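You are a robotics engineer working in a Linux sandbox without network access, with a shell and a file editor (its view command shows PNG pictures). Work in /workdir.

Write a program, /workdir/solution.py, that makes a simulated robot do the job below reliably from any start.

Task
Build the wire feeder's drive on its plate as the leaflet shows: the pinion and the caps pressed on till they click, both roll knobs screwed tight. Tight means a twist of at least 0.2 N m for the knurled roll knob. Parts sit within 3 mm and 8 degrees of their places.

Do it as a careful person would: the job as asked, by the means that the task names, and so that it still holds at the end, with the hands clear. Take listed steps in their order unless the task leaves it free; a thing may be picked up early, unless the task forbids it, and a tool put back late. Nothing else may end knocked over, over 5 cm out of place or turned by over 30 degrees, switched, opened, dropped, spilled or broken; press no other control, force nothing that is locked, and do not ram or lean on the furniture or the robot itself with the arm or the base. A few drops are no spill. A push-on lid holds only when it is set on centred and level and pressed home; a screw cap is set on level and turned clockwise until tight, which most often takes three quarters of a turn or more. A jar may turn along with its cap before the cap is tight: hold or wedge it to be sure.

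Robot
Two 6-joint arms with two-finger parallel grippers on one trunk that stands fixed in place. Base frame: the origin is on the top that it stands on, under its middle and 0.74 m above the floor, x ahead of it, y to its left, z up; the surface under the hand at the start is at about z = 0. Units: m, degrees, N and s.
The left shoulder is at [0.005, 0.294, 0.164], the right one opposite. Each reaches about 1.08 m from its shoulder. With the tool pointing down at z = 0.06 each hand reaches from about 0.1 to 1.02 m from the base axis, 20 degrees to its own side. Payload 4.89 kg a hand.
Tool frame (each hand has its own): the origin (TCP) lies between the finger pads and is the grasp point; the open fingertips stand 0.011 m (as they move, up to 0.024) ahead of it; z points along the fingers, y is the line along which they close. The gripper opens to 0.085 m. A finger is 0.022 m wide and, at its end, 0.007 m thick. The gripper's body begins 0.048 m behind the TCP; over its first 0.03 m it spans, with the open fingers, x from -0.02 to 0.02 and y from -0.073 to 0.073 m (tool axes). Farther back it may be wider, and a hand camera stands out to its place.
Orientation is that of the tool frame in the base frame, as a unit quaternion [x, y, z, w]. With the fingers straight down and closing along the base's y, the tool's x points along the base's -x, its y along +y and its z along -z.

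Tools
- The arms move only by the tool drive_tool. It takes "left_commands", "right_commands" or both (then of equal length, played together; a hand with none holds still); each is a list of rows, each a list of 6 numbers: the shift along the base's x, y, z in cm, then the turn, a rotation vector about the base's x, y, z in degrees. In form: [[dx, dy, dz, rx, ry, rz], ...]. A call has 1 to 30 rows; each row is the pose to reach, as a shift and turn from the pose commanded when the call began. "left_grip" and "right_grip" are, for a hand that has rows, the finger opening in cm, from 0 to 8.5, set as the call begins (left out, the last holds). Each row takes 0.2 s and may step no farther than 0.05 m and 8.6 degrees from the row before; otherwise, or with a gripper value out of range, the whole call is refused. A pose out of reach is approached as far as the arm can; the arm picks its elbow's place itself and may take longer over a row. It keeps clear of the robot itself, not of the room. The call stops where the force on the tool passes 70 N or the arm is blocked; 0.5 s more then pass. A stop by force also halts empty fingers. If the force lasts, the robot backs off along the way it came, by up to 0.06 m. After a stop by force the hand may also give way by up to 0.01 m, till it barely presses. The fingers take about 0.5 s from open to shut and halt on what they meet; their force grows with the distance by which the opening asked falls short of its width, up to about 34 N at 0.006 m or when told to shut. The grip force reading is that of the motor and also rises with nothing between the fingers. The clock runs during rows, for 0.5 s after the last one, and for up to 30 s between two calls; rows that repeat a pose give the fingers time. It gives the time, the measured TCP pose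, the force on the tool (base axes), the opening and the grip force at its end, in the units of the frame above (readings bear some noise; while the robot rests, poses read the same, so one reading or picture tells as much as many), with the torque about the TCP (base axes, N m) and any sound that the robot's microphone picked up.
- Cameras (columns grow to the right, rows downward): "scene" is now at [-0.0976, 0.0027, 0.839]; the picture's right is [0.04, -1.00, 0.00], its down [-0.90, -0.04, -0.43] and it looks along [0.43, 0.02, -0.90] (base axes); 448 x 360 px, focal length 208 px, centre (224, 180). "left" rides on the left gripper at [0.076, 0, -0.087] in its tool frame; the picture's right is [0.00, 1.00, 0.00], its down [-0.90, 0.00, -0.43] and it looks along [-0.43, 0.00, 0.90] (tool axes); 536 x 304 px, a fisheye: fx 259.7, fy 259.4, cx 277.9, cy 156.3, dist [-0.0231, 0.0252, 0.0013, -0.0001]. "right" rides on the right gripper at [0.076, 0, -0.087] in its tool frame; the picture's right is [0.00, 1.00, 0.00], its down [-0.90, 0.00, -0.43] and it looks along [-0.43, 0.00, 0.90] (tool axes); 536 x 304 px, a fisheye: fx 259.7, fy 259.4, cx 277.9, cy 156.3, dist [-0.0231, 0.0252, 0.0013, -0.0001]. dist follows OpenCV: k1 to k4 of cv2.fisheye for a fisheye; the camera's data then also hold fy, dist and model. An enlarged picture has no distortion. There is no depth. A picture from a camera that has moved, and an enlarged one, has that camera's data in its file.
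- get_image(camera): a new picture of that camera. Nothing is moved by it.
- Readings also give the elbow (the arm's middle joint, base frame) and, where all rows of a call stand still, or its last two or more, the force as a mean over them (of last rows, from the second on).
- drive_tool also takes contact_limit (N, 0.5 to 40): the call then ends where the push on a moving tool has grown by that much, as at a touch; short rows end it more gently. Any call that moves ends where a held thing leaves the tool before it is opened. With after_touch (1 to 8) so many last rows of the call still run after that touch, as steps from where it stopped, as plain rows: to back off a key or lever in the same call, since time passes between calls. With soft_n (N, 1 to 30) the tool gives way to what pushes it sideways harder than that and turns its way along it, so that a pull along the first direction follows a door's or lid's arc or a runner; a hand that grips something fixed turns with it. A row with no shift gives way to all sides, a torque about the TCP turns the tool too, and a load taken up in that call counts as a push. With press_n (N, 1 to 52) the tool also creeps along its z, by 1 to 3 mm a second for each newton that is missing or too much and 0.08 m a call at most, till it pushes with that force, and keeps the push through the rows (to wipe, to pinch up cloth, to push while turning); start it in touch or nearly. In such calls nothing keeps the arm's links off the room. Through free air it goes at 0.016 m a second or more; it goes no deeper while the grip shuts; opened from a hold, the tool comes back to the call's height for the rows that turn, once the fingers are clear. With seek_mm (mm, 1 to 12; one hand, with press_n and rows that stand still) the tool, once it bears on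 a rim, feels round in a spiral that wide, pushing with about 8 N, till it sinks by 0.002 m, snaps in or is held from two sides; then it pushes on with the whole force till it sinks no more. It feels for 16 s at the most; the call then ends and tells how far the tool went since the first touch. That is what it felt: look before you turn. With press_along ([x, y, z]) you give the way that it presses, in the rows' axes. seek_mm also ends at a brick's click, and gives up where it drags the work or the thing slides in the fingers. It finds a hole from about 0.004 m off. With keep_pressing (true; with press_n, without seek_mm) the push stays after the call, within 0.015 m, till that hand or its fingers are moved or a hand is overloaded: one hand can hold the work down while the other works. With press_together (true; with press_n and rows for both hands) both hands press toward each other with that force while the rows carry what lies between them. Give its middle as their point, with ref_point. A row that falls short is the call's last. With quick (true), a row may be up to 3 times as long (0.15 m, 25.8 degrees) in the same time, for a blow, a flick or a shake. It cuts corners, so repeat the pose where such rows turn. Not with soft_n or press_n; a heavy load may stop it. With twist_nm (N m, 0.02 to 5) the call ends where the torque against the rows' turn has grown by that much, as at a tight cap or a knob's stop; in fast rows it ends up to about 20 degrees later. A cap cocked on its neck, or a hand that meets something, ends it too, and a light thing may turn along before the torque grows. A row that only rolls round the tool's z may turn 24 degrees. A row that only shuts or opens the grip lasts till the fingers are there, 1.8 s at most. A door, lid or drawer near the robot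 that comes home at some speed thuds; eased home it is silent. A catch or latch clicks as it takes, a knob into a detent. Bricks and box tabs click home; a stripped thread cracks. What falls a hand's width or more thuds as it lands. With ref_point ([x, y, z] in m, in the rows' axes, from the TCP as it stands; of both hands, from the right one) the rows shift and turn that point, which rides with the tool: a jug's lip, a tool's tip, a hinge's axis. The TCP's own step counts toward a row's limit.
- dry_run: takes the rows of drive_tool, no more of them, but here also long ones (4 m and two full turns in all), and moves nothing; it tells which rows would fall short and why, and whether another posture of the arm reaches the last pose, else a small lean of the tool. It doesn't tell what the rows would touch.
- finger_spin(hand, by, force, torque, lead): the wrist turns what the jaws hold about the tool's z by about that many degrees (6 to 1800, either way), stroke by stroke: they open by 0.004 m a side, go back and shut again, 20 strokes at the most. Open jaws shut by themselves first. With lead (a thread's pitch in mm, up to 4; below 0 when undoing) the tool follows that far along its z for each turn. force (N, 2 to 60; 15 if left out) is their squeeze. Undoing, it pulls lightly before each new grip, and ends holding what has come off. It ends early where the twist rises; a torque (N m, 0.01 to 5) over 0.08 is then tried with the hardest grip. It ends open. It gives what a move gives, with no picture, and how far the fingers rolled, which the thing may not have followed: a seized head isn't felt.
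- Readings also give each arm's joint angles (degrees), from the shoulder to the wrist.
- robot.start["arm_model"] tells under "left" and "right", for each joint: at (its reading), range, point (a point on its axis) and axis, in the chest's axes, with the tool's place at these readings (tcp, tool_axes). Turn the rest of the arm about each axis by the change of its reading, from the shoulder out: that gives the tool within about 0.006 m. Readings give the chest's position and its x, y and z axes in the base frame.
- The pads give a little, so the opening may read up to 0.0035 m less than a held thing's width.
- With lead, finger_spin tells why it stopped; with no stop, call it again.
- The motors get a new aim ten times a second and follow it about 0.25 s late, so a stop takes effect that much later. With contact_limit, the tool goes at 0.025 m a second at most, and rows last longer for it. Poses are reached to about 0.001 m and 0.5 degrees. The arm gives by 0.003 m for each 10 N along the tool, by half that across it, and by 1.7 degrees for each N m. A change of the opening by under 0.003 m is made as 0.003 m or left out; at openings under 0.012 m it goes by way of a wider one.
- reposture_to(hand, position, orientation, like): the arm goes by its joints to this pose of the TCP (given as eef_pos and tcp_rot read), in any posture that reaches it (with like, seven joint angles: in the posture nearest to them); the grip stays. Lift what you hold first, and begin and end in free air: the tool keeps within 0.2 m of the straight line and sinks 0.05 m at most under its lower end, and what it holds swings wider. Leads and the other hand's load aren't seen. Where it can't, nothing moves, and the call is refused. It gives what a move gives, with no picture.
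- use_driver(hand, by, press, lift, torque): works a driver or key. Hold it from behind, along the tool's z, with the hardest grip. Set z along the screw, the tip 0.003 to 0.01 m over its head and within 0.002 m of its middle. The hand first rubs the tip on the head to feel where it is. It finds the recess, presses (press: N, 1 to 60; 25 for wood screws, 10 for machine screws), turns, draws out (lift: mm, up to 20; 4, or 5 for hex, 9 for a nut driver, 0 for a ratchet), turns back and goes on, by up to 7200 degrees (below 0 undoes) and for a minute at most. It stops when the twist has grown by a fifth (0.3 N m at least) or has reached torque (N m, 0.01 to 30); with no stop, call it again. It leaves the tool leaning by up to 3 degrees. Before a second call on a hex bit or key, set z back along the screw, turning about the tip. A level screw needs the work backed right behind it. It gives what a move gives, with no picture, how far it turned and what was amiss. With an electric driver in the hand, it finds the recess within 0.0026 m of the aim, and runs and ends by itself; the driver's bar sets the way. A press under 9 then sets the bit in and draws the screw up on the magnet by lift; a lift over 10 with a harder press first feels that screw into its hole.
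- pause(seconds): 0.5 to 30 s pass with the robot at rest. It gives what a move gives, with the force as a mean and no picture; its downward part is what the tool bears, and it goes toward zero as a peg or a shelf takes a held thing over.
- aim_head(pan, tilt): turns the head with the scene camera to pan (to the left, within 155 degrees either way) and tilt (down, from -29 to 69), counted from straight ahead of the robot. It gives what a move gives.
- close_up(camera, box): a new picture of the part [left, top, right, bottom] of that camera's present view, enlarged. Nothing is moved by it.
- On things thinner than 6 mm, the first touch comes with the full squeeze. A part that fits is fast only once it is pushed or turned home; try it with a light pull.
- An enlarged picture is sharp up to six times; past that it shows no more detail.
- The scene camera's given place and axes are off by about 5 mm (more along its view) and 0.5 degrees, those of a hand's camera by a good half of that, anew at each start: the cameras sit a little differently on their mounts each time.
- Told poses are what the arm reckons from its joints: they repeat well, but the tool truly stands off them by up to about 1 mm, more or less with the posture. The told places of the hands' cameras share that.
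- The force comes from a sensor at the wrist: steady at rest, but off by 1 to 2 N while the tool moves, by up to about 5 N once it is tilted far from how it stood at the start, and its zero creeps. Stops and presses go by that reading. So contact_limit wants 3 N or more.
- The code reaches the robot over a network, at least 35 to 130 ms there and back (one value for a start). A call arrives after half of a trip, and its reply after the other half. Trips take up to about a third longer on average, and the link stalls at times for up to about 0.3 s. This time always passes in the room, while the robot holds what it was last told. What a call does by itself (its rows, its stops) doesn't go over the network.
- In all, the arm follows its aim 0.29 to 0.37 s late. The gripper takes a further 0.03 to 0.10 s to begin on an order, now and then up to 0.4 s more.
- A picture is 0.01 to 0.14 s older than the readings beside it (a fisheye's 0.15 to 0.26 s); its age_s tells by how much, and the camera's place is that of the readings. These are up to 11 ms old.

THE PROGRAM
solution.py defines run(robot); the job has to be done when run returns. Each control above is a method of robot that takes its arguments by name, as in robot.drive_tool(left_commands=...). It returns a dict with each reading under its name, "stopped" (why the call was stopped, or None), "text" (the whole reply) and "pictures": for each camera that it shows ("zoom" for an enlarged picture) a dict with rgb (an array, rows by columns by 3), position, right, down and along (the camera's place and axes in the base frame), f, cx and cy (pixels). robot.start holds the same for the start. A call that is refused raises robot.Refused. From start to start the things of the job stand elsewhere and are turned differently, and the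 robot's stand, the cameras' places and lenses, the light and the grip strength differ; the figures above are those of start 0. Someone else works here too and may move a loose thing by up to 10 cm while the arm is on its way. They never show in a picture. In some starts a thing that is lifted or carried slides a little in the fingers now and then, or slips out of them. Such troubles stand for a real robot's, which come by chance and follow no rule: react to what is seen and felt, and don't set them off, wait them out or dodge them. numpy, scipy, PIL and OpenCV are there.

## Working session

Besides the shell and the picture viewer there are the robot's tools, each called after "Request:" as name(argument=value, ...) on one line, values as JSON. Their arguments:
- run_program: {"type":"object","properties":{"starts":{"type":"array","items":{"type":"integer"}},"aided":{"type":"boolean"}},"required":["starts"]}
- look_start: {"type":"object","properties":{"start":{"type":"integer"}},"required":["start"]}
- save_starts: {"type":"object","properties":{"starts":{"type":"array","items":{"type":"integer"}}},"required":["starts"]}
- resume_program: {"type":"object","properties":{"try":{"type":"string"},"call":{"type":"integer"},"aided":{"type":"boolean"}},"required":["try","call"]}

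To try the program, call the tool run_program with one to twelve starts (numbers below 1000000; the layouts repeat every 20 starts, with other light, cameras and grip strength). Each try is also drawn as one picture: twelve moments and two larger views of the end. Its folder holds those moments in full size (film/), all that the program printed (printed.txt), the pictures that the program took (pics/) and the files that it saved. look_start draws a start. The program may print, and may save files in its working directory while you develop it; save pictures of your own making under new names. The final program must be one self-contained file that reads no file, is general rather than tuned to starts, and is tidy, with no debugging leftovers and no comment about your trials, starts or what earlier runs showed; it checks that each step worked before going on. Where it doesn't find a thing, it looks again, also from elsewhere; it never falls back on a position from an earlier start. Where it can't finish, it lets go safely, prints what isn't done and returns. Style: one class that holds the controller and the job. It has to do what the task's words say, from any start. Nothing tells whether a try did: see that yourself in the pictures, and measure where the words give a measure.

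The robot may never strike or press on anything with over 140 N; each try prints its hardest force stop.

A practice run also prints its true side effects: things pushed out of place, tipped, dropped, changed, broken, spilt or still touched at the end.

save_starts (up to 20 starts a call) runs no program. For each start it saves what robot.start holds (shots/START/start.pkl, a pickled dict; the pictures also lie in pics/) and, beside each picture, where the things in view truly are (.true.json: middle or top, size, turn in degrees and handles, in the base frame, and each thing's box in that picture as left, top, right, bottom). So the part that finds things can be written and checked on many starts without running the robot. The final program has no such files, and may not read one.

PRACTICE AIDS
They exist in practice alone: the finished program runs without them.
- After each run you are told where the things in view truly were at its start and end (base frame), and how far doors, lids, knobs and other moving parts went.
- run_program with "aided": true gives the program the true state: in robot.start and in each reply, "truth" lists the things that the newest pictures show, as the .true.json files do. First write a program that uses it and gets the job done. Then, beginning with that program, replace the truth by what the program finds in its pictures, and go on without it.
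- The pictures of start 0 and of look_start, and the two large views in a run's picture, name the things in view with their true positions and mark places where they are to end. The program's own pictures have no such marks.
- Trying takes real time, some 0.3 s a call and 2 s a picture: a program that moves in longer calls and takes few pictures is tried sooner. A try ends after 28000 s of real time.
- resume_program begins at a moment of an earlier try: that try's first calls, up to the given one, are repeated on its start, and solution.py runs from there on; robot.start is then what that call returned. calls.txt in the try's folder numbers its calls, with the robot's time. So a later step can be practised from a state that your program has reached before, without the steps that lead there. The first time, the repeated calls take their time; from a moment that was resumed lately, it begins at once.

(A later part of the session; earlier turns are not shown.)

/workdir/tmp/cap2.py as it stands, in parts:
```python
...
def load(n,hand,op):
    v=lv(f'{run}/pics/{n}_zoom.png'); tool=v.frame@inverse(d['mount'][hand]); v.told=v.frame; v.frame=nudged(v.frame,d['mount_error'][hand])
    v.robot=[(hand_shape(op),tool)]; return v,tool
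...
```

```bash
cd /workdir && rm -f tmp/a.png && python - <<'E'
import cv2,glob,json,os,numpy as np
ims=[]
for run in sorted(glob.glob('runs/042_start*')):
    fs=sorted(glob.glob(run+'/pics/*_zoom.json'),key=lambda f:int(os.path.basename(f).split('_')[0]))
    best=None
    for f in fs[-12:]:
        j=json.load(open(f))
        if j['f']<520:
            p=np.array([0.32,0,0.09])-j['position']; z=p@j['along']
            u,v=j['f']*(p@j['right'])/z+j['cx'],j['f']*(p@j['down'])/z+j['cy']
            s=-np.array(j['along'])[2]
            if best is None or s>best[0]: best=(s,f,u,v,j['f']*0.125/z)
    _,f,u,v,h=best; im=cv2.imread(f[:-5]+'.png'); h=int(h); im=cv2.copyMakeBorder(im,h,h,h,h,0)[int(v):int(v)+2*h,int(u):int(u)+2*h]
    im=cv2.resize(im,(400,400),interpolation=cv2.INTER_CUBIC); cv2.putText(im,run[-4:],(4,20),0,0.7,(255,0,255),2); ims.append(im)
cv2.imwrite('tmp/a.png',np.vstack([np.hstack(ims[i:i+4]) for i in range(0,12,4)]))
E
cmp solution.py runs/042_start2010/solution.py && cmp solution.py main.py && echo same; grep -n "#" solution.py | cut -c1-170
```

```text
same
480:# The plate's frame (mm): origin in the middle of its top, x along the wire, y toward the leaflet.
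489:# The bench reaches equally far to both sides of the plate, and a wall stands past its left end.
500:# Logarithms of red and blue over green, less those of the table top.
534:# The leaflet's steps 2 to 11.
705:    # A disc seen edge on is no more than a strip, and strips are everywhere.
733:        # A part seen end on has few edges, and these agree with a picture all too easily.
776:# For parts whose outline is the same after these turns about their y axis, the mark that shows which way is up.
897:    # Controller: every motion is made by the working hand while the other one is parked.
1071:    # Seeing
1301:    # Planning
1408:    # The job
1493:            # Along the line of sight the picture tells little: short of a plain slide, the part has kept its height.
1524:            # A part that sits low in the fingers leaves the hand high even when it has dropped in or clicked home.
```

View /workdir/tmp/a.png

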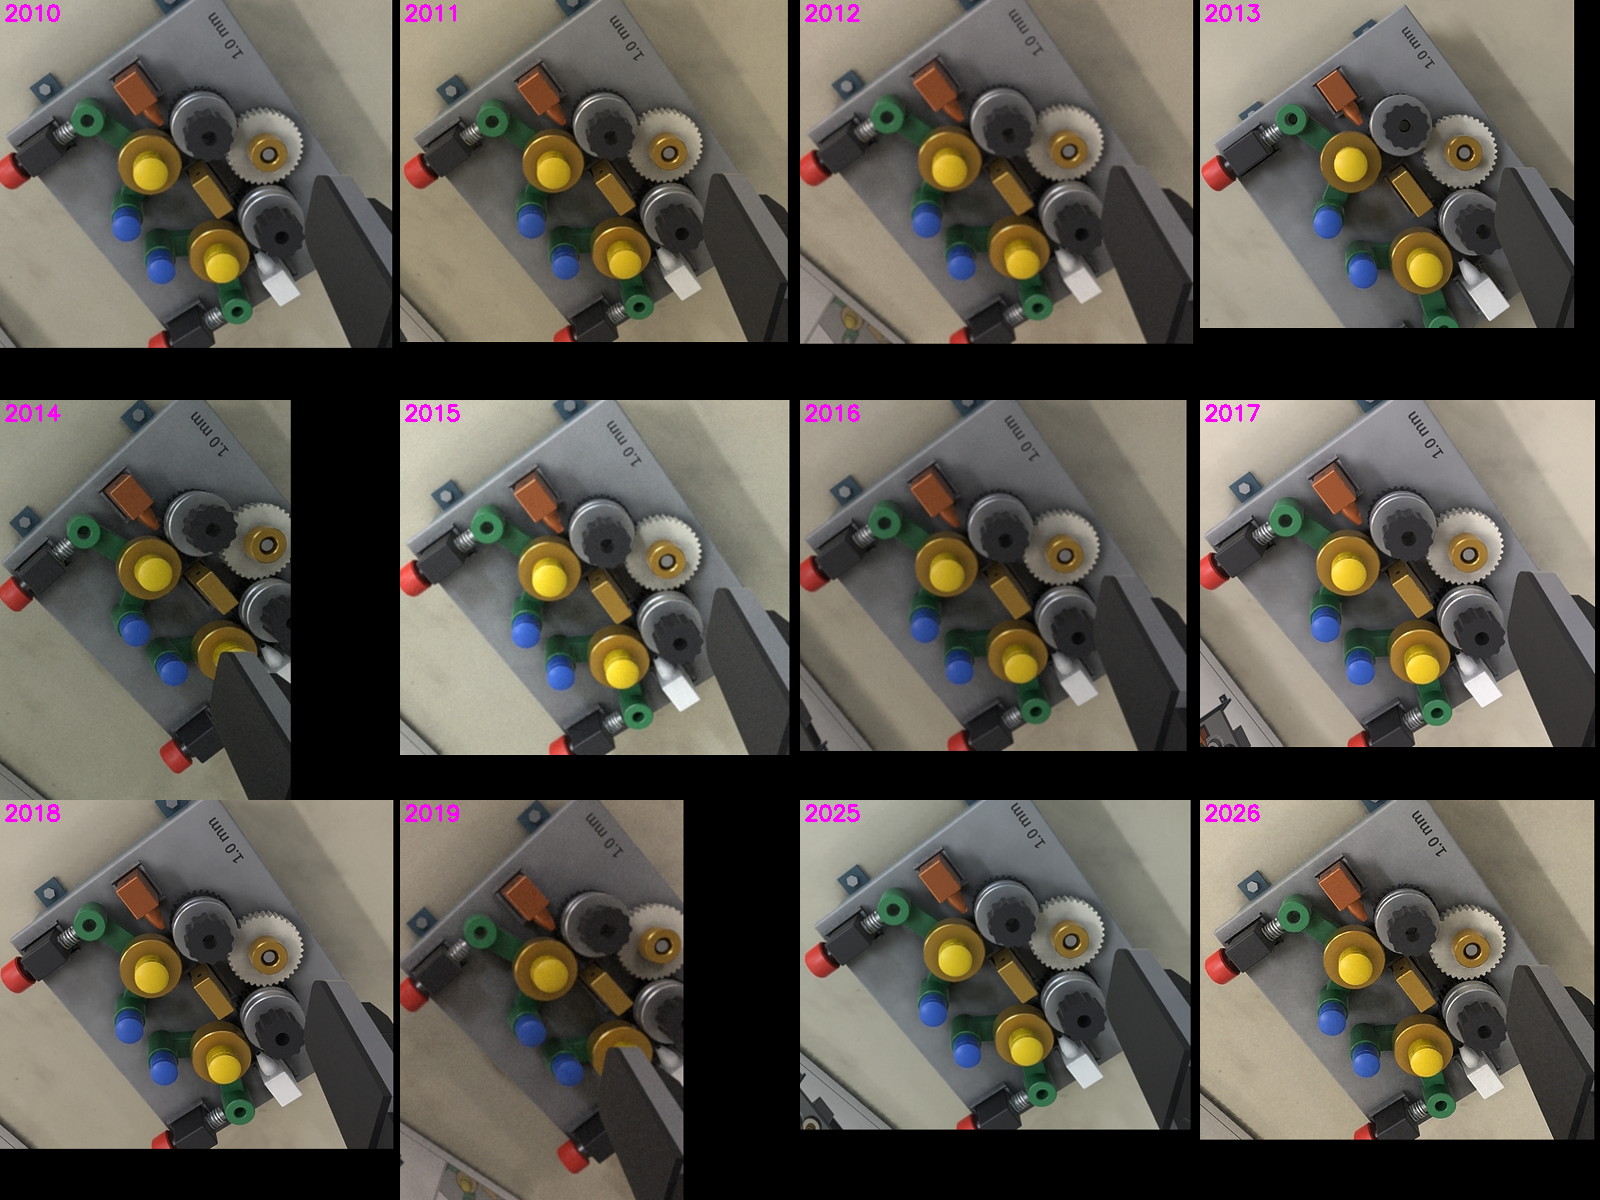

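Request:
run_program(starts=[3000,3001,3002,3003,3004,3007,3008,3009,3022,3023,3027,3031])

```text
start 3000: the program ran to its end; ended at 1596 s after 713 calls; force stops 0; side effects: none; picture: runs/043_start3000/film.png
truly, at the start (base frame, m): centre wire guide middle [0.281, -0.168, 0.014], turned -69.0 degrees; inlet wire guide middle [0.253, 0.177, 0.013], turned -120.0 degrees; outlet wire guide middle [0.177, -0.149, 0.013], turned -67.0 degrees; roll gear middle [0.207, 0.044, 0.005], turned -103.0 degrees; grooved feed roll middle [0.325, 0.233, 0.007], turned -78.0 degrees; plain pressure roll middle [0.345, 0.319, 0.007], turned -105.0 degrees; left pressure arm middle [0.379, 0.144, 0.017], turned -64.0 degrees; spring tensioner middle [0.331, 0.443, 0.012], turned -95.0 degrees; roll gear middle [0.341, -0.147, 0.005], turned -117.0 degrees; grooved feed roll middle [0.35, -0.235, 0.007], turned -75.0 degrees; plain pressure roll middle [0.358, -0.303, 0.007], turned -104.0 degrees; right pressure arm middle [0.457, -0.227, 0.017], turned -65.0 degrees; spring tensioner middle [0.464, -0.421, 0.012], turned -98.0 degrees; motor pinion middle [0.182, 0.129, 0.011], turned -85.0 degrees; knurled roll knob middle [0.177, 0.229, 0.009], turned -103.0 degrees; axle cap middle [0.438, 0.329, 0.007], turned -67.0 degrees
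truly, at the end (base frame, m): centre wire guide middle [0.31, 0.0, 0.08], turned -90.0 degrees; inlet wire guide middle [0.31, 0.072, 0.079], turned -90.0 degrees; outlet wire guide middle [0.31, -0.073, 0.079], turned 90.0 degrees; roll gear middle [0.29, 0.038, 0.071], turned 167.0 degrees; grooved feed roll middle [0.29, -0.038, 0.083], turned -156.0 degrees; plain pressure roll middle [0.33, -0.038, 0.083], turned -113.0 degrees; left pressure arm middle [0.346, 0.05, 0.083], turned -91.0 degrees; spring tensioner middle [0.383, -0.082, 0.078], turned -90.0 degrees; roll gear middle [0.29, -0.038, 0.071], turned -96.0 degrees; grooved feed roll middle [0.29, 0.038, 0.083], turned -80.0 degrees; plain pressure roll middle [0.33, 0.039, 0.083], turned -106.0 degrees; right pressure arm middle [0.345, -0.05, 0.083], turned -91.0 degrees; spring tensioner middle [0.383, 0.082, 0.078], turned -90.0 degrees; motor pinion middle [0.268, 0.0, 0.077], turned -92.0 degrees; knurled roll knob middle [0.29, -0.038, 0.099], turned -150.0 degrees; axle cap middle [0.33, -0.038, 0.098], turned -121.0 degrees
outlet guide: it slipped out of the fingers
outlet guide: it is not in the fingers
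The wire drive is built.

start 3001: the program ran to its end; ended at 1516 s after 664 calls; force stops 0; side effects: none; picture: runs/043_start3001/film.png
truly, at the start (base frame, m): centre wire guide middle [0.273, -0.168, 0.014], turned -107.0 degrees; inlet wire guide middle [0.217, 0.223, 0.013], turned -60.0 degrees; outlet wire guide middle [0.142, -0.219, 0.013], turned -123.0 degrees; roll gear middle [0.42, 0.121, 0.005], turned -68.0 degrees; grooved feed roll middle [0.333, 0.238, 0.007], turned -88.0 degrees; plain pressure roll middle [0.315, 0.317, 0.007], turned -95.0 degrees; left pressure arm middle [0.425, 0.212, 0.017], turned -112.0 degrees; spring tensioner middle [0.363, 0.425, 0.012], turned -54.0 degrees; roll gear middle [0.345, -0.16, 0.005], turned -100.0 degrees; grooved feed roll middle [0.354, -0.257, 0.007], turned -89.0 degrees; plain pressure roll middle [0.359, -0.336, 0.007], turned -127.0 degrees; right pressure arm middle [0.435, -0.239, 0.017], turned -84.0 degrees; spring tensioner middle [0.466, -0.395, 0.012], turned -121.0 degrees; motor pinion middle [0.328, 0.145, 0.011], turned -59.0 degrees; knurled roll knob middle [0.256, 0.297, 0.009], turned -65.0 degrees; axle cap middle [0.419, 0.297, 0.007], turned -95.0 degrees
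truly, at the end (base frame, m): centre wire guide middle [0.31, 0.0, 0.08], turned -90.0 degrees; inlet wire guide middle [0.31, 0.073, 0.079], turned -90.0 degrees; outlet wire guide middle [0.31, -0.073, 0.079], turned 90.0 degrees; roll gear middle [0.29, -0.038, 0.071], turned -156.0 degrees; grooved feed roll middle [0.29, -0.038, 0.083], turned -166.0 degrees; plain pressure roll middle [0.33, -0.038, 0.083], turned -103.0 degrees; left pressure arm middle [0.345, 0.05, 0.083], turned -89.0 degrees; spring tensioner middle [0.383, -0.082, 0.078], turned -90.0 degrees; roll gear middle [0.29, 0.038, 0.071], turned -72.0 degrees; grooved feed roll middle [0.29, 0.038, 0.083], turned -98.0 degrees; plain pressure roll middle [0.33, 0.038, 0.083], turned 58.0 degrees; right pressure arm middle [0.345, -0.05, 0.083], turned -90.0 degrees; spring tensioner middle [0.383, 0.082, 0.078], turned -90.0 degrees; motor pinion middle [0.268, 0.0, 0.077], turned -42.0 degrees; knurled roll knob middle [0.29, -0.038, 0.099], turned -125.0 degrees; axle cap middle [0.33, -0.038, 0.098], turned -145.0 degrees
The wire drive is built.

start 3002: the program ran to its end; ended at 1458 s after 671 calls; force stops 0; side effects: none; picture: runs/043_start3002/film.png
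truly, at the start (base frame, m): centre wire guide middle [0.243, -0.256, 0.014], turned -71.0 degrees; inlet wire guide middle [0.342, 0.037, 0.013], turned -101.0 degrees; outlet wire guide middle [0.214, -0.39, 0.013], turned -80.0 degrees; roll gear middle [0.427, 0.021, 0.005], turned -106.0 degrees; grooved feed roll middle [0.353, 0.144, 0.007], turned -119.0 degrees; plain pressure roll middle [0.346, 0.216, 0.007], turned -104.0 degrees; left pressure arm middle [0.447, 0.128, 0.017], turned -102.0 degrees; spring tensioner middle [0.484, 0.268, 0.012], turned -59.0 degrees; roll gear middle [0.337, -0.263, 0.005], turned -99.0 degrees; grooved feed roll middle [0.349, -0.327, 0.007], turned -96.0 degrees; plain pressure roll middle [0.331, -0.407, 0.007], turned -56.0 degrees; right pressure arm middle [0.427, -0.315, 0.017], turned -112.0 degrees; spring tensioner middle [0.357, -0.507, 0.012], turned -124.0 degrees; motor pinion middle [0.186, 0.018, 0.011], turned -77.0 degrees; knurled roll knob middle [0.171, 0.117, 0.009], turned -53.0 degrees; axle cap middle [0.452, 0.215, 0.007], turned -106.0 degrees
truly, at the end (base frame, m): centre wire guide middle [0.31, -0.1, 0.08], turned -90.0 degrees; inlet wire guide middle [0.31, -0.027, 0.079], turned -90.0 degrees; outlet wire guide middle [0.31, -0.172, 0.079], turned 90.0 degrees; roll gear middle [0.29, -0.138, 0.071], turned -56.0 degrees; grooved feed roll middle [0.29, -0.138, 0.083], turned 173.0 degrees; plain pressure roll middle [0.331, -0.138, 0.083], turned -92.0 degrees; left pressure arm middle [0.345, -0.05, 0.083], turned -90.0 degrees; spring tensioner middle [0.383, -0.182, 0.078], turned -90.0 degrees; roll gear middle [0.29, -0.062, 0.071], turned -71.0 degrees; grooved feed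 roll middle [0.29, -0.062, 0.083], turned -176.0 degrees; plain pressure roll middle [0.33, -0.062, 0.083], turned -28.0 degrees; right pressure arm middle [0.346, -0.15, 0.083], turned -90.0 degrees; spring tensioner middle [0.383, -0.018, 0.078], turned -90.0 degrees; motor pinion middle [0.268, -0.1, 0.077], turned -101.0 degrees; knurled roll knob middle [0.29, -0.138, 0.099], turned -82.0 degrees; axle cap middle [0.33, -0.138, 0.098], turned -146.0 degrees
The wire drive is built.

start 3003: the program ran to its end; ended at 1551 s after 713 calls; force stops 0; side effects: none; picture: runs/043_start3003/film.png
truly, at the start (base frame, m): centre wire guide middle [0.206, -0.108, 0.014], turned -86.0 degrees; inlet wire guide middle [0.144, 0.212, 0.013], turned -91.0 degrees; outlet wire guide middle [0.167, -0.187, 0.013], turned -74.0 degrees; roll gear middle [0.34, 0.122, 0.005], turned -109.0 degrees; grooved feed roll middle [0.338, 0.257, 0.007], turned -108.0 degrees; plain pressure roll middle [0.201, 0.308, 0.007], turned -68.0 degrees; left pressure arm middle [0.428, 0.209, 0.017], turned -89.0 degrees; spring tensioner middle [0.456, 0.404, 0.012], turned -89.0 degrees; roll gear middle [0.323, -0.207, 0.005], turned -66.0 degrees; grooved feed roll middle [0.422, -0.133, 0.007], turned -98.0 degrees; plain pressure roll middle [0.21, -0.349, 0.007], turned -104.0 degrees; right pressure arm middle [0.433, -0.235, 0.017], turned -86.0 degrees; spring tensioner middle [0.376, -0.374, 0.012], turned -114.0 degrees; motor pinion middle [0.199, 0.123, 0.011], turned -110.0 degrees; knurled roll knob middle [0.345, 0.314, 0.009], turned -82.0 degrees; axle cap middle [0.287, 0.351, 0.007], turned -112.0 degrees
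truly, at the end (base frame, m): centre wire guide middle [0.31, 0.0, 0.08], turned -90.0 degrees; inlet wire guide middle [0.31, 0.072, 0.079], turned -90.0 degrees; outlet wire guide middle [0.31, -0.072, 0.079], turned 90.0 degrees; roll gear middle [0.29, 0.038, 0.071], turned -119.0 degrees; grooved feed roll middle [0.29, -0.038, 0.083], turned -101.0 degrees; plain pressure roll middle [0.33, -0.039, 0.083], turned 154.0 degrees; left pressure arm middle [0.346, 0.05, 0.083], turned -91.0 degrees; spring tensioner middle [0.383, -0.082, 0.078], turned -90.0 degrees; roll gear middle [0.29, -0.038, 0.071], turned 7.0 degrees; grooved feed roll middle [0.29, 0.038, 0.083], turned 12.0 degrees; plain pressure roll middle [0.33, 0.038, 0.083], turned -126.0 degrees; right pressure arm middle [0.346, -0.051, 0.083], turned -89.0 degrees; spring tensioner middle [0.383, 0.082, 0.078], turned -90.0 degrees; motor pinion middle [0.268, 0.0, 0.077], turned -118.0 degrees; knurled roll knob middle [0.29, -0.038, 0.099], turned -157.0 degrees; axle cap middle [0.33, -0.039, 0.098], turned 176.0 degrees
The wire drive is built.

start 3004: the program ran to its end; ended at 1608 s after 690 calls; force stops 0; side effects: none; picture: runs/043_start3004/film.png
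truly, at the start (base frame, m): centre wire guide middle [0.303, -0.209, 0.014], turned -100.0 degrees; inlet wire guide middle [0.224, 0.187, 0.013], turned -112.0 degrees; outlet wire guide middle [0.216, -0.182, 0.013], turned -103.0 degrees; roll gear middle [0.334, 0.176, 0.005], turned -93.0 degrees; grooved feed roll middle [0.353, 0.27, 0.007], turned -93.0 degrees; plain pressure roll middle [0.356, 0.337, 0.007], turned -96.0 degrees; left pressure arm middle [0.44, 0.246, 0.017], turned -89.0 degrees; spring tensioner middle [0.456, 0.397, 0.012], turned -62.0 degrees; roll gear middle [0.421, -0.053, 0.005], turned -116.0 degrees; grooved feed roll middle [0.349, -0.259, 0.007], turned -91.0 degrees; plain pressure roll middle [0.328, -0.323, 0.007], turned -84.0 degrees; right pressure arm middle [0.426, -0.242, 0.017], turned -82.0 degrees; spring tensioner middle [0.343, -0.4, 0.012], turned -71.0 degrees; motor pinion middle [0.175, 0.118, 0.011], turned -122.0 degrees; knurled roll knob middle [0.214, 0.242, 0.009], turned -60.0 degrees; axle cap middle [0.298, 0.311, 0.007], turned -56.0 degrees
truly, at the end (base frame, m): centre wire guide middle [0.31, 0.0, 0.08], turned -90.0 degrees; inlet wire guide middle [0.31, 0.072, 0.079], turned -90.0 degrees; outlet wire guide middle [0.31, -0.072, 0.079], turned 90.0 degrees; roll gear middle [0.29, -0.038, 0.071], turned -155.0 degrees; grooved feed roll middle [0.29, -0.038, 0.083], turned -95.0 degrees; plain pressure roll middle [0.33, -0.038, 0.083], turned -103.0 degrees; left pressure arm middle [0.345, 0.05, 0.083], turned -90.0 degrees; spring tensioner middle [0.383, -0.082, 0.078], turned -90.0 degrees; roll gear middle [0.29, 0.038, 0.071], turned 154.0 degrees; grooved feed roll middle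 [0.29, 0.038, 0.083], turned -100.0 degrees; plain pressure roll middle [0.33, 0.039, 0.083], turned -76.0 degrees; right pressure arm middle [0.346, -0.05, 0.083], turned -90.0 degrees; spring tensioner middle [0.383, 0.082, 0.078], turned -90.0 degrees; motor pinion middle [0.268, 0.0, 0.077], turned -129.0 degrees; knurled roll knob middle [0.29, -0.038, 0.099], turned -122.0 degrees; axle cap middle [0.33, -0.039, 0.098], turned -110.0 degrees
The wire drive is built.

start 3007: the program ran to its end; ended at 1599 s after 709 calls; force stops 0; side effects: none; picture: runs/043_start3007/film.png
truly, at the start (base frame, m): centre wire guide middle [0.237, -0.164, 0.014], turned -61.0 degrees; inlet wire guide middle [0.18, 0.159, 0.013], turned -83.0 degrees; outlet wire guide middle [0.177, -0.263, 0.013], turned -52.0 degrees; roll gear middle [0.329, 0.138, 0.005], turned -93.0 degrees; grooved feed roll middle [0.345, 0.228, 0.007], turned -91.0 degrees; plain pressure roll middle [0.35, 0.335, 0.007], turned -82.0 degrees; left pressure arm middle [0.411, 0.224, 0.017], turned -88.0 degrees; spring tensioner middle [0.432, 0.377, 0.012], turned -71.0 degrees; roll gear middle [0.309, -0.164, 0.005], turned -82.0 degrees; grooved feed roll middle [0.446, -0.123, 0.007], turned -122.0 degrees; plain pressure roll middle [0.355, -0.315, 0.007], turned -97.0 degrees; right pressure arm middle [0.423, -0.221, 0.017], turned -96.0 degrees; spring tensioner middle [0.431, -0.407, 0.012], turned -89.0 degrees; motor pinion middle [0.203, 0.066, 0.011], turned -118.0 degrees; axle cap middle [0.293, 0.197, 0.007], turned -67.0 degrees; pivot cap middle [0.293, 0.391, 0.007], turned -105.0 degrees
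truly, at the end (base frame, m): centre wire guide middle [0.31, 0.0, 0.08], turned -90.0 degrees; inlet wire guide middle [0.31, 0.072, 0.079], turned -90.0 degrees; outlet wire guide middle [0.31, -0.072, 0.079], turned 90.0 degrees; roll gear middle [0.29, 0.038, 0.071], turned -104.0 degrees; grooved feed roll middle [0.29, -0.038, 0.083], turned -83.0 degrees; plain pressure roll middle [0.331, -0.038, 0.083], turned -91.0 degrees; left pressure arm middle [0.345, 0.049, 0.083], turned -90.0 degrees; spring tensioner middle [0.383, -0.082, 0.078], turned -90.0 degrees; roll gear middle [0.29, -0.038, 0.071], turned -32.0 degrees; grooved feed roll middle [0.29, 0.038, 0.083], turned -131.0 degrees; plain pressure roll middle [0.33, 0.037, 0.083], turned -87.0 degrees; right pressure arm middle [0.345, -0.05, 0.083], turned -90.0 degrees; spring tensioner middle [0.383, 0.082, 0.078], turned -90.0 degrees; motor pinion middle [0.268, 0.0, 0.077], turned -148.0 degrees; knurled roll knob middle [0.29, -0.038, 0.099], turned 93.0 degrees; axle cap middle [0.33, 0.037, 0.098], turned -84.0 degrees
left pressure arm: it has shifted in the fingers
The wire drive is built.

start 3008: the program ran to its end; ended at 1568 s after 668 calls; force stops 0; side effects: none; picture: runs/043_start3008/film.png
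truly, at the start (base frame, m): centre wire guide middle [0.139, -0.07, 0.014], turned -127.0 degrees; inlet wire guide middle [0.172, 0.165, 0.013], turned -54.0 degrees; outlet wire guide middle [0.142, -0.125, 0.013], turned -80.0 degrees; roll gear middle [0.438, 0.045, 0.005], turned -101.0 degrees; grooved feed roll middle [0.332, 0.24, 0.007], turned -89.0 degrees; plain pressure roll middle [0.339, 0.312, 0.007], turned -66.0 degrees; left pressure arm middle [0.44, 0.22, 0.017], turned -110.0 degrees; spring tensioner middle [0.401, 0.408, 0.012], turned -116.0 degrees; roll gear middle [0.211, -0.141, 0.005], turned -124.0 degrees; grooved feed roll middle [0.319, -0.247, 0.007], turned -119.0 degrees; plain pressure roll middle [0.333, -0.338, 0.007], turned -109.0 degrees; right pressure arm middle [0.436, -0.111, 0.017], turned -127.0 degrees; spring tensioner middle [0.379, -0.419, 0.012], turned -59.0 degrees; motor pinion middle [0.325, 0.143, 0.011], turned -63.0 degrees; knurled roll knob middle [0.252, 0.304, 0.009], turned -117.0 degrees; axle cap middle [0.408, 0.302, 0.007], turned -105.0 degrees
truly, at the end (base frame, m): centre wire guide middle [0.31, 0.0, 0.08], turned -90.0 degrees; inlet wire guide middle [0.31, 0.072, 0.079], turned -90.0 degrees; outlet wire guide middle [0.31, -0.073, 0.079], turned 90.0 degrees; roll gear middle [0.29, -0.038, 0.071], turned -22.0 degrees; grooved feed roll middle [0.29, -0.038, 0.083], turned -171.0 degrees; plain pressure roll middle [0.331, -0.038, 0.083], turned -75.0 degrees; left pressure arm middle [0.345, 0.049, 0.083], turned -89.0 degrees; spring tensioner middle [0.383, -0.082, 0.078], turned -90.0 degrees; roll gear middle [0.29, 0.038, 0.071], turned -89.0 degrees; grooved feed roll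 middle [0.29, 0.038, 0.083], turned -41.0 degrees; plain pressure roll middle [0.33, 0.037, 0.083], turned -101.0 degrees; right pressure arm middle [0.346, -0.05, 0.083], turned -90.0 degrees; spring tensioner middle [0.383, 0.082, 0.078], turned -90.0 degrees; motor pinion middle [0.268, 0.0, 0.077], turned -39.0 degrees; knurled roll knob middle [0.29, -0.038, 0.099], turned 167.0 degrees; axle cap middle [0.33, 0.037, 0.098], turned -143.0 degrees
The wire drive is built.

start 3009: the program ran to its end; ended at 1568 s after 660 calls; force stops 0; side effects: none; picture: runs/043_start3009/film.png
truly, at the start (base frame, m): centre wire guide middle [0.218, -0.203, 0.014], turned -54.0 degrees; inlet wire guide middle [0.307, 0.232, 0.013], turned -60.0 degrees; outlet wire guide middle [0.336, -0.179, 0.013], turned -102.0 degrees; roll gear middle [0.452, 0.07, 0.005], turned -109.0 degrees; grooved feed roll middle [0.359, 0.241, 0.007], turned -94.0 degrees; plain pressure roll middle [0.353, 0.312, 0.007], turned -99.0 degrees; left pressure arm middle [0.45, 0.23, 0.017], turned -113.0 degrees; spring tensioner middle [0.499, 0.316, 0.012], turned -113.0 degrees; roll gear middle [0.474, -0.076, 0.005], turned -111.0 degrees; grooved feed roll middle [0.33, -0.253, 0.007], turned -125.0 degrees; plain pressure roll middle [0.332, -0.324, 0.007], turned -99.0 degrees; right pressure arm middle [0.444, -0.159, 0.017], turned -88.0 degrees; spring tensioner middle [0.474, -0.299, 0.012], turned -76.0 degrees; motor pinion middle [0.171, 0.155, 0.011], turned -99.0 degrees; knurled roll knob middle [0.244, 0.337, 0.009], turned -127.0 degrees; axle cap middle [0.299, 0.332, 0.007], turned -81.0 degrees
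truly, at the end (base frame, m): centre wire guide middle [0.31, 0.0, 0.08], turned 90.0 degrees; inlet wire guide middle [0.31, 0.072, 0.079], turned -90.0 degrees; outlet wire guide middle [0.31, -0.072, 0.079], turned 90.0 degrees; roll gear middle [0.29, 0.038, 0.071], turned -168.0 degrees; grooved feed roll middle [0.29, -0.038, 0.083], turned -176.0 degrees; plain pressure roll middle [0.331, -0.038, 0.083], turned -107.0 degrees; left pressure arm middle [0.345, 0.05, 0.083], turned -90.0 degrees; spring tensioner middle [0.383, -0.082, 0.078], turned -90.0 degrees; roll gear middle [0.29, -0.038, 0.071], turned -50.0 degrees; grooved feed roll middle [0.29, 0.038, 0.083], turned -44.0 degrees; plain pressure roll middle [0.33, 0.038, 0.083], turned 89.0 degrees; right pressure arm middle [0.346, -0.05, 0.083], turned -90.0 degrees; spring tensioner middle [0.383, 0.082, 0.078], turned -90.0 degrees; motor pinion middle [0.268, 0.0, 0.077], turned -106.0 degrees; knurled roll knob middle [0.29, -0.038, 0.099], turned 170.0 degrees; axle cap middle [0.33, -0.038, 0.098], turned -134.0 degrees
The wire drive is built.

start 3022: the program ran to its end; ended at 1659 s after 736 calls; force stops 0; side effects: none; picture: runs/043_start3022/film.png
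truly, at the start (base frame, m): centre wire guide middle [0.243, -0.256, 0.014], turned -71.0 degrees; inlet wire guide middle [0.342, 0.037, 0.013], turned -101.0 degrees; outlet wire guide middle [0.214, -0.39, 0.013], turned -80.0 degrees; roll gear middle [0.427, 0.021, 0.005], turned -106.0 degrees; grooved feed roll middle [0.353, 0.144, 0.007], turned -119.0 degrees; plain pressure roll middle [0.346, 0.216, 0.007], turned -104.0 degrees; left pressure arm middle [0.447, 0.128, 0.017], turned -102.0 degrees; spring tensioner middle [0.484, 0.268, 0.012], turned -59.0 degrees; roll gear middle [0.337, -0.263, 0.005], turned -99.0 degrees; grooved feed roll middle [0.349, -0.327, 0.007], turned -96.0 degrees; plain pressure roll middle [0.331, -0.407, 0.007], turned -56.0 degrees; right pressure arm middle [0.427, -0.315, 0.017], turned -112.0 degrees; spring tensioner middle [0.357, -0.507, 0.012], turned -124.0 degrees; motor pinion middle [0.186, 0.018, 0.011], turned -77.0 degrees; knurled roll knob middle [0.171, 0.117, 0.009], turned -53.0 degrees; axle cap middle [0.452, 0.215, 0.007], turned -106.0 degrees
truly, at the end (base frame, m): centre wire guide middle [0.31, -0.1, 0.08], turned -90.0 degrees; inlet wire guide middle [0.31, -0.027, 0.079], turned -90.0 degrees; outlet wire guide middle [0.31, -0.172, 0.079], turned 90.0 degrees; roll gear middle [0.29, -0.138, 0.071], turned -53.0 degrees; grooved feed roll middle [0.29, -0.138, 0.083], turned -101.0 degrees; plain pressure roll middle [0.33, -0.138, 0.083], turned -92.0 degrees; left pressure arm middle [0.345, -0.05, 0.083], turned -90.0 degrees; spring tensioner middle [0.383, -0.182, 0.078], turned -90.0 degrees; roll gear middle [0.29, -0.062, 0.071], turned -71.0 degrees; grooved feed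 roll middle [0.29, -0.062, 0.083], turned 2.0 degrees; plain pressure roll middle [0.33, -0.062, 0.083], turned -28.0 degrees; right pressure arm middle [0.345, -0.15, 0.083], turned -90.0 degrees; spring tensioner middle [0.383, -0.018, 0.078], turned -90.0 degrees; motor pinion middle [0.268, -0.1, 0.077], turned -101.0 degrees; knurled roll knob middle [0.29, -0.138, 0.099], turned -82.0 degrees; axle cap middle [0.33, -0.138, 0.098], turned -147.0 degrees
right roll gear: it is not in the fingers
The wire drive is built.

start 3023: the program ran to its end; ended at 1629 s after 716 calls; force stops 0; side effects: none; picture: runs/043_start3023/film.png
truly, at the start (base frame, m): centre wire guide middle [0.206, -0.108, 0.014], turned -86.0 degrees; inlet wire guide middle [0.144, 0.212, 0.013], turned -91.0 degrees; outlet wire guide middle [0.167, -0.187, 0.013], turned -74.0 degrees; roll gear middle [0.34, 0.122, 0.005], turned -109.0 degrees; grooved feed roll middle [0.338, 0.257, 0.007], turned -108.0 degrees; plain pressure roll middle [0.201, 0.308, 0.007], turned -68.0 degrees; left pressure arm middle [0.428, 0.209, 0.017], turned -89.0 degrees; spring tensioner middle [0.456, 0.404, 0.012], turned -89.0 degrees; roll gear middle [0.323, -0.207, 0.005], turned -66.0 degrees; grooved feed roll middle [0.422, -0.133, 0.007], turned -98.0 degrees; right pressure arm middle [0.433, -0.235, 0.017], turned -86.0 degrees; spring tensioner middle [0.376, -0.374, 0.012], turned -114.0 degrees; motor pinion middle [0.199, 0.123, 0.011], turned -110.0 degrees; knurled roll knob middle [0.345, 0.314, 0.009], turned -82.0 degrees; axle cap middle [0.287, 0.351, 0.007], turned -112.0 degrees; knurled roll knob middle [0.247, -0.284, 0.009], turned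 -61.0 degrees
truly, at the end (base frame, m): centre wire guide middle [0.31, 0.0, 0.08], turned -90.0 degrees; inlet wire guide middle [0.31, 0.072, 0.079], turned -90.0 degrees; outlet wire guide middle [0.31, -0.072, 0.079], turned 90.0 degrees; roll gear middle [0.29, 0.038, 0.071], turned -121.0 degrees; grooved feed roll middle [0.29, -0.038, 0.083], turned 172.0 degrees; plain pressure roll middle [0.33, -0.038, 0.083], turned -26.0 degrees; left pressure arm middle [0.345, 0.05, 0.083], turned -90.0 degrees; spring tensioner middle [0.383, -0.082, 0.078], turned -90.0 degrees; roll gear middle [0.29, -0.038, 0.071], turned 3.0 degrees; grooved feed roll middle [0.29, 0.038, 0.083], turned 10.0 degrees; plain pressure roll middle [0.329, 0.038, 0.083], turned -125.0 degrees; right pressure arm middle [0.345, -0.05, 0.083], turned -90.0 degrees; spring tensioner middle [0.383, 0.082, 0.078], turned -90.0 degrees; motor pinion middle [0.268, 0.0, 0.077], turned -120.0 degrees; knurled roll knob middle [0.29, -0.038, 0.099], turned -164.0 degrees; axle cap middle [0.33, -0.038, 0.098], turned 177.0 degrees
The wire drive is built.

start 3027: the program ran to its end; ended at 1476 s after 676 calls; force stops 0; side effects: none; picture: runs/043_start3027/film.png
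truly, at the start (base frame, m): centre wire guide middle [0.237, -0.164, 0.014], turned -61.0 degrees; inlet wire guide middle [0.18, 0.159, 0.013], turned -83.0 degrees; outlet wire guide middle [0.177, -0.263, 0.013], turned -52.0 degrees; roll gear middle [0.329, 0.138, 0.005], turned -93.0 degrees; grooved feed roll middle [0.345, 0.228, 0.007], turned -91.0 degrees; plain pressure roll middle [0.35, 0.335, 0.007], turned -82.0 degrees; left pressure arm middle [0.411, 0.224, 0.017], turned -88.0 degrees; spring tensioner middle [0.432, 0.377, 0.012], turned -71.0 degrees; roll gear middle [0.309, -0.164, 0.005], turned -82.0 degrees; grooved feed roll middle [0.446, -0.123, 0.007], turned -122.0 degrees; plain pressure roll middle [0.355, -0.315, 0.007], turned -97.0 degrees; right pressure arm middle [0.423, -0.221, 0.017], turned -96.0 degrees; spring tensioner middle [0.431, -0.407, 0.012], turned -89.0 degrees; motor pinion middle [0.203, 0.066, 0.011], turned -118.0 degrees; knurled roll knob middle [0.156, 0.325, 0.009], turned -79.0 degrees; axle cap middle [0.293, 0.197, 0.007], turned -67.0 degrees
truly, at the end (base frame, m): centre wire guide middle [0.31, 0.0, 0.08], turned 90.0 degrees; inlet wire guide middle [0.31, 0.072, 0.079], turned -90.0 degrees; outlet wire guide middle [0.31, -0.072, 0.079], turned 90.0 degrees; roll gear middle [0.29, 0.038, 0.071], turned -104.0 degrees; grooved feed roll middle [0.29, -0.038, 0.083], turned -83.0 degrees; plain pressure roll middle [0.33, -0.037, 0.083], turned -90.0 degrees; left pressure arm middle [0.345, 0.05, 0.083], turned -90.0 degrees; spring tensioner middle [0.383, -0.082, 0.078], turned -90.0 degrees; roll gear middle [0.29, -0.038, 0.071], turned -42.0 degrees; grooved feed roll middle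 [0.29, 0.038, 0.083], turned -34.0 degrees; plain pressure roll middle [0.33, 0.038, 0.083], turned -88.0 degrees; right pressure arm middle [0.345, -0.05, 0.083], turned -91.0 degrees; spring tensioner middle [0.383, 0.082, 0.078], turned -90.0 degrees; motor pinion middle [0.268, 0.0, 0.077], turned -145.0 degrees; knurled roll knob middle [0.29, -0.038, 0.099], turned -126.0 degrees; axle cap middle [0.33, 0.038, 0.098], turned -85.0 degrees
right roll gear: it is not in the fingers
The wire drive is built.

start 3031: the program ran to its end; ended at 1557 s after 710 calls; force stops 0; side effects: none; picture: runs/043_start3031/film.png
truly, at the start (base frame, m): centre wire guide middle [0.211, -0.195, 0.014], turned -126.0 degrees; inlet wire guide middle [0.248, 0.219, 0.013], turned -107.0 degrees; outlet wire guide middle [0.17, -0.254, 0.013], turned -115.0 degrees; roll gear middle [0.422, 0.085, 0.005], turned -103.0 degrees; grooved feed roll middle [0.318, 0.254, 0.007], turned -101.0 degrees; plain pressure roll middle [0.349, 0.329, 0.007], turned -114.0 degrees; left pressure arm middle [0.432, 0.187, 0.017], turned -79.0 degrees; spring tensioner middle [0.367, 0.411, 0.012], turned -58.0 degrees; roll gear middle [0.327, -0.185, 0.005], turned -61.0 degrees; grooved feed roll middle [0.349, -0.272, 0.007], turned -81.0 degrees; plain pressure roll middle [0.347, -0.333, 0.007], turned -101.0 degrees; right pressure arm middle [0.467, -0.183, 0.017], turned -106.0 degrees; spring tensioner middle [0.471, -0.321, 0.012], turned -91.0 degrees; motor pinion middle [0.193, 0.096, 0.011], turned -107.0 degrees; knurled roll knob middle [0.19, 0.265, 0.009], turned -113.0 degrees; axle cap middle [0.423, 0.329, 0.007], turned -79.0 degrees
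truly, at the end (base frame, m): centre wire guide middle [0.31, 0.0, 0.08], turned -90.0 degrees; inlet wire guide middle [0.31, 0.072, 0.079], turned -90.0 degrees; outlet wire guide middle [0.31, -0.072, 0.079], turned 90.0 degrees; roll gear middle [0.29, 0.038, 0.071], turned 166.0 degrees; grooved feed roll middle [0.29, -0.038, 0.083], turned -3.0 degrees; plain pressure roll middle [0.33, -0.038, 0.083], turned -122.0 degrees; left pressure arm middle [0.345, 0.05, 0.083], turned -90.0 degrees; spring tensioner middle [0.383, -0.082, 0.078], turned -90.0 degrees; roll gear middle [0.29, -0.038, 0.071], turned 12.0 degrees; grooved feed roll middle [0.29, 0.038, 0.083], turned 160.0 degrees; plain pressure roll middle [0.33, 0.038, 0.083], turned -92.0 degrees; right pressure arm middle [0.346, -0.05, 0.083], turned -89.0 degrees; spring tensioner middle [0.383, 0.082, 0.078], turned -90.0 degrees; motor pinion middle [0.268, 0.0, 0.077], turned -115.0 degrees; knurled roll knob middle [0.29, -0.038, 0.099], turned -149.0 degrees; axle cap middle [0.33, -0.038, 0.098], turned -133.0 degrees
left feed roll: it slipped out of the fingers
The wire drive is built.
```

```bash
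cd /workdir && rm -f tmp/a.png && python - <<'E'
import cv2,glob,json,os,numpy as np
ims=[]
for run in sorted(glob.glob('runs/043_start*')):
    fs=sorted(glob.glob(run+'/pics/*_zoom.json'),key=lambda f:int(os.path.basename(f).split('_')[0]))
    best=None; y=-0.1*(int(run[-4:])%20==2)
    for f in fs[-12:]:
        j=json.load(open(f))
        if j['f']<520:
            p=np.array([0.32,y,0.09])-j['position']; z=p@j['along']
            u,v=j['f']*(p@j['right'])/z+j['cx'],j['f']*(p@j['down'])/z+j['cy']
            s=-np.array(j['along'])[2]
            if best is None or s>best[0]: best=(s,f,u,v,j['f']*0.125/z)
    _,f,u,v,h=best; im=cv2.imread(f[:-5]+'.png'); h=int(h); im=cv2.copyMakeBorder(im,h,h,h,h,0)[int(v):int(v)+2*h,int(u):int(u)+2*h]
    im=cv2.resize(im,(400,400),interpolation=cv2.INTER_CUBIC); cv2.putText(im,run[-4:],(4,20),0,0.7,(255,0,255),2); ims.append(im)
cv2.imwrite('tmp/a.png',np.vstack([np.hstack(ims[i:i+4]) for i in range(0,12,4)]))
E
cmp solution.py runs/043_start3000/solution.py && echo same
for k in "slipped out" "not in the fingers" "has shifted" "no longer where" "The wire drive is built"; do echo "$k: $(cat runs/04[23]_*/printed.txt | grep -c "$k") times in $(grep -l "$k" runs/04[23]_*/printed.txt | wc -l) tries"; done; cat runs/04[23]_*/printed.txt | grep -v -E "slipped out|not in the fingers|has shifted|no longer where|is built"
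```

```text
same
slipped out: 12 times in 9 tries
not in the fingers: 5 times in 5 tries
has shifted: 2 times in 2 tries
no longer where: 2 times in 2 tries
The wire drive is built: 24 times in 24 tries
```

View /workdir/tmp/a.png

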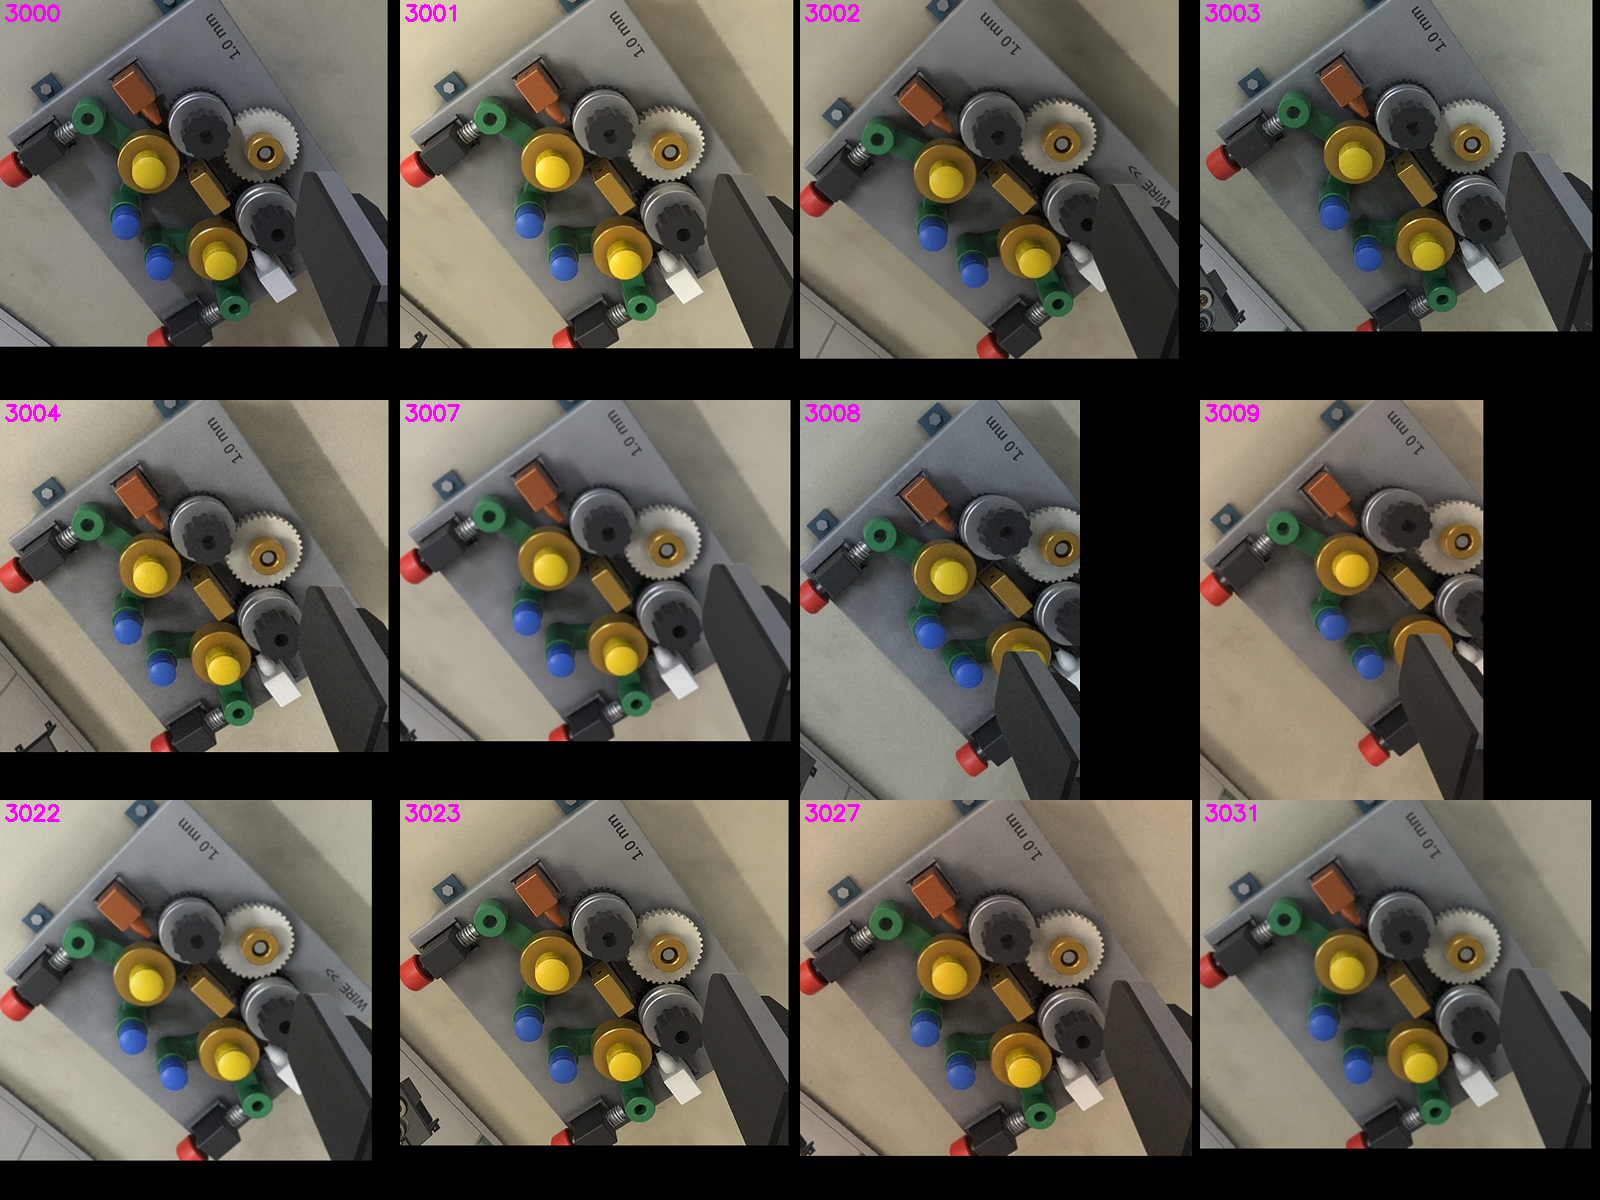

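```bash
cd /workdir && rm -f tmp/a.png && python - <<'E'
import cv2,glob,json,os,numpy as np
rows=[]
for run in ('runs/043_start3009','runs/042_start2019'):
    fs=sorted(glob.glob(run+'/pics/*_zoom.json'),key=lambda f:int(os.path.basename(f).split('_')[0]))
    fs=[f for f in fs[-12:] if json.load(open(f))['f']<520][-4:]
    rows.append(np.hstack([cv2.resize(cv2.imread(f[:-5]+'.png'),(400,400),interpolation=cv2.INTER_AREA) for f in fs]))
cv2.imwrite('tmp/a.png',np.vstack(rows))
E
```

```text
(no output)
```

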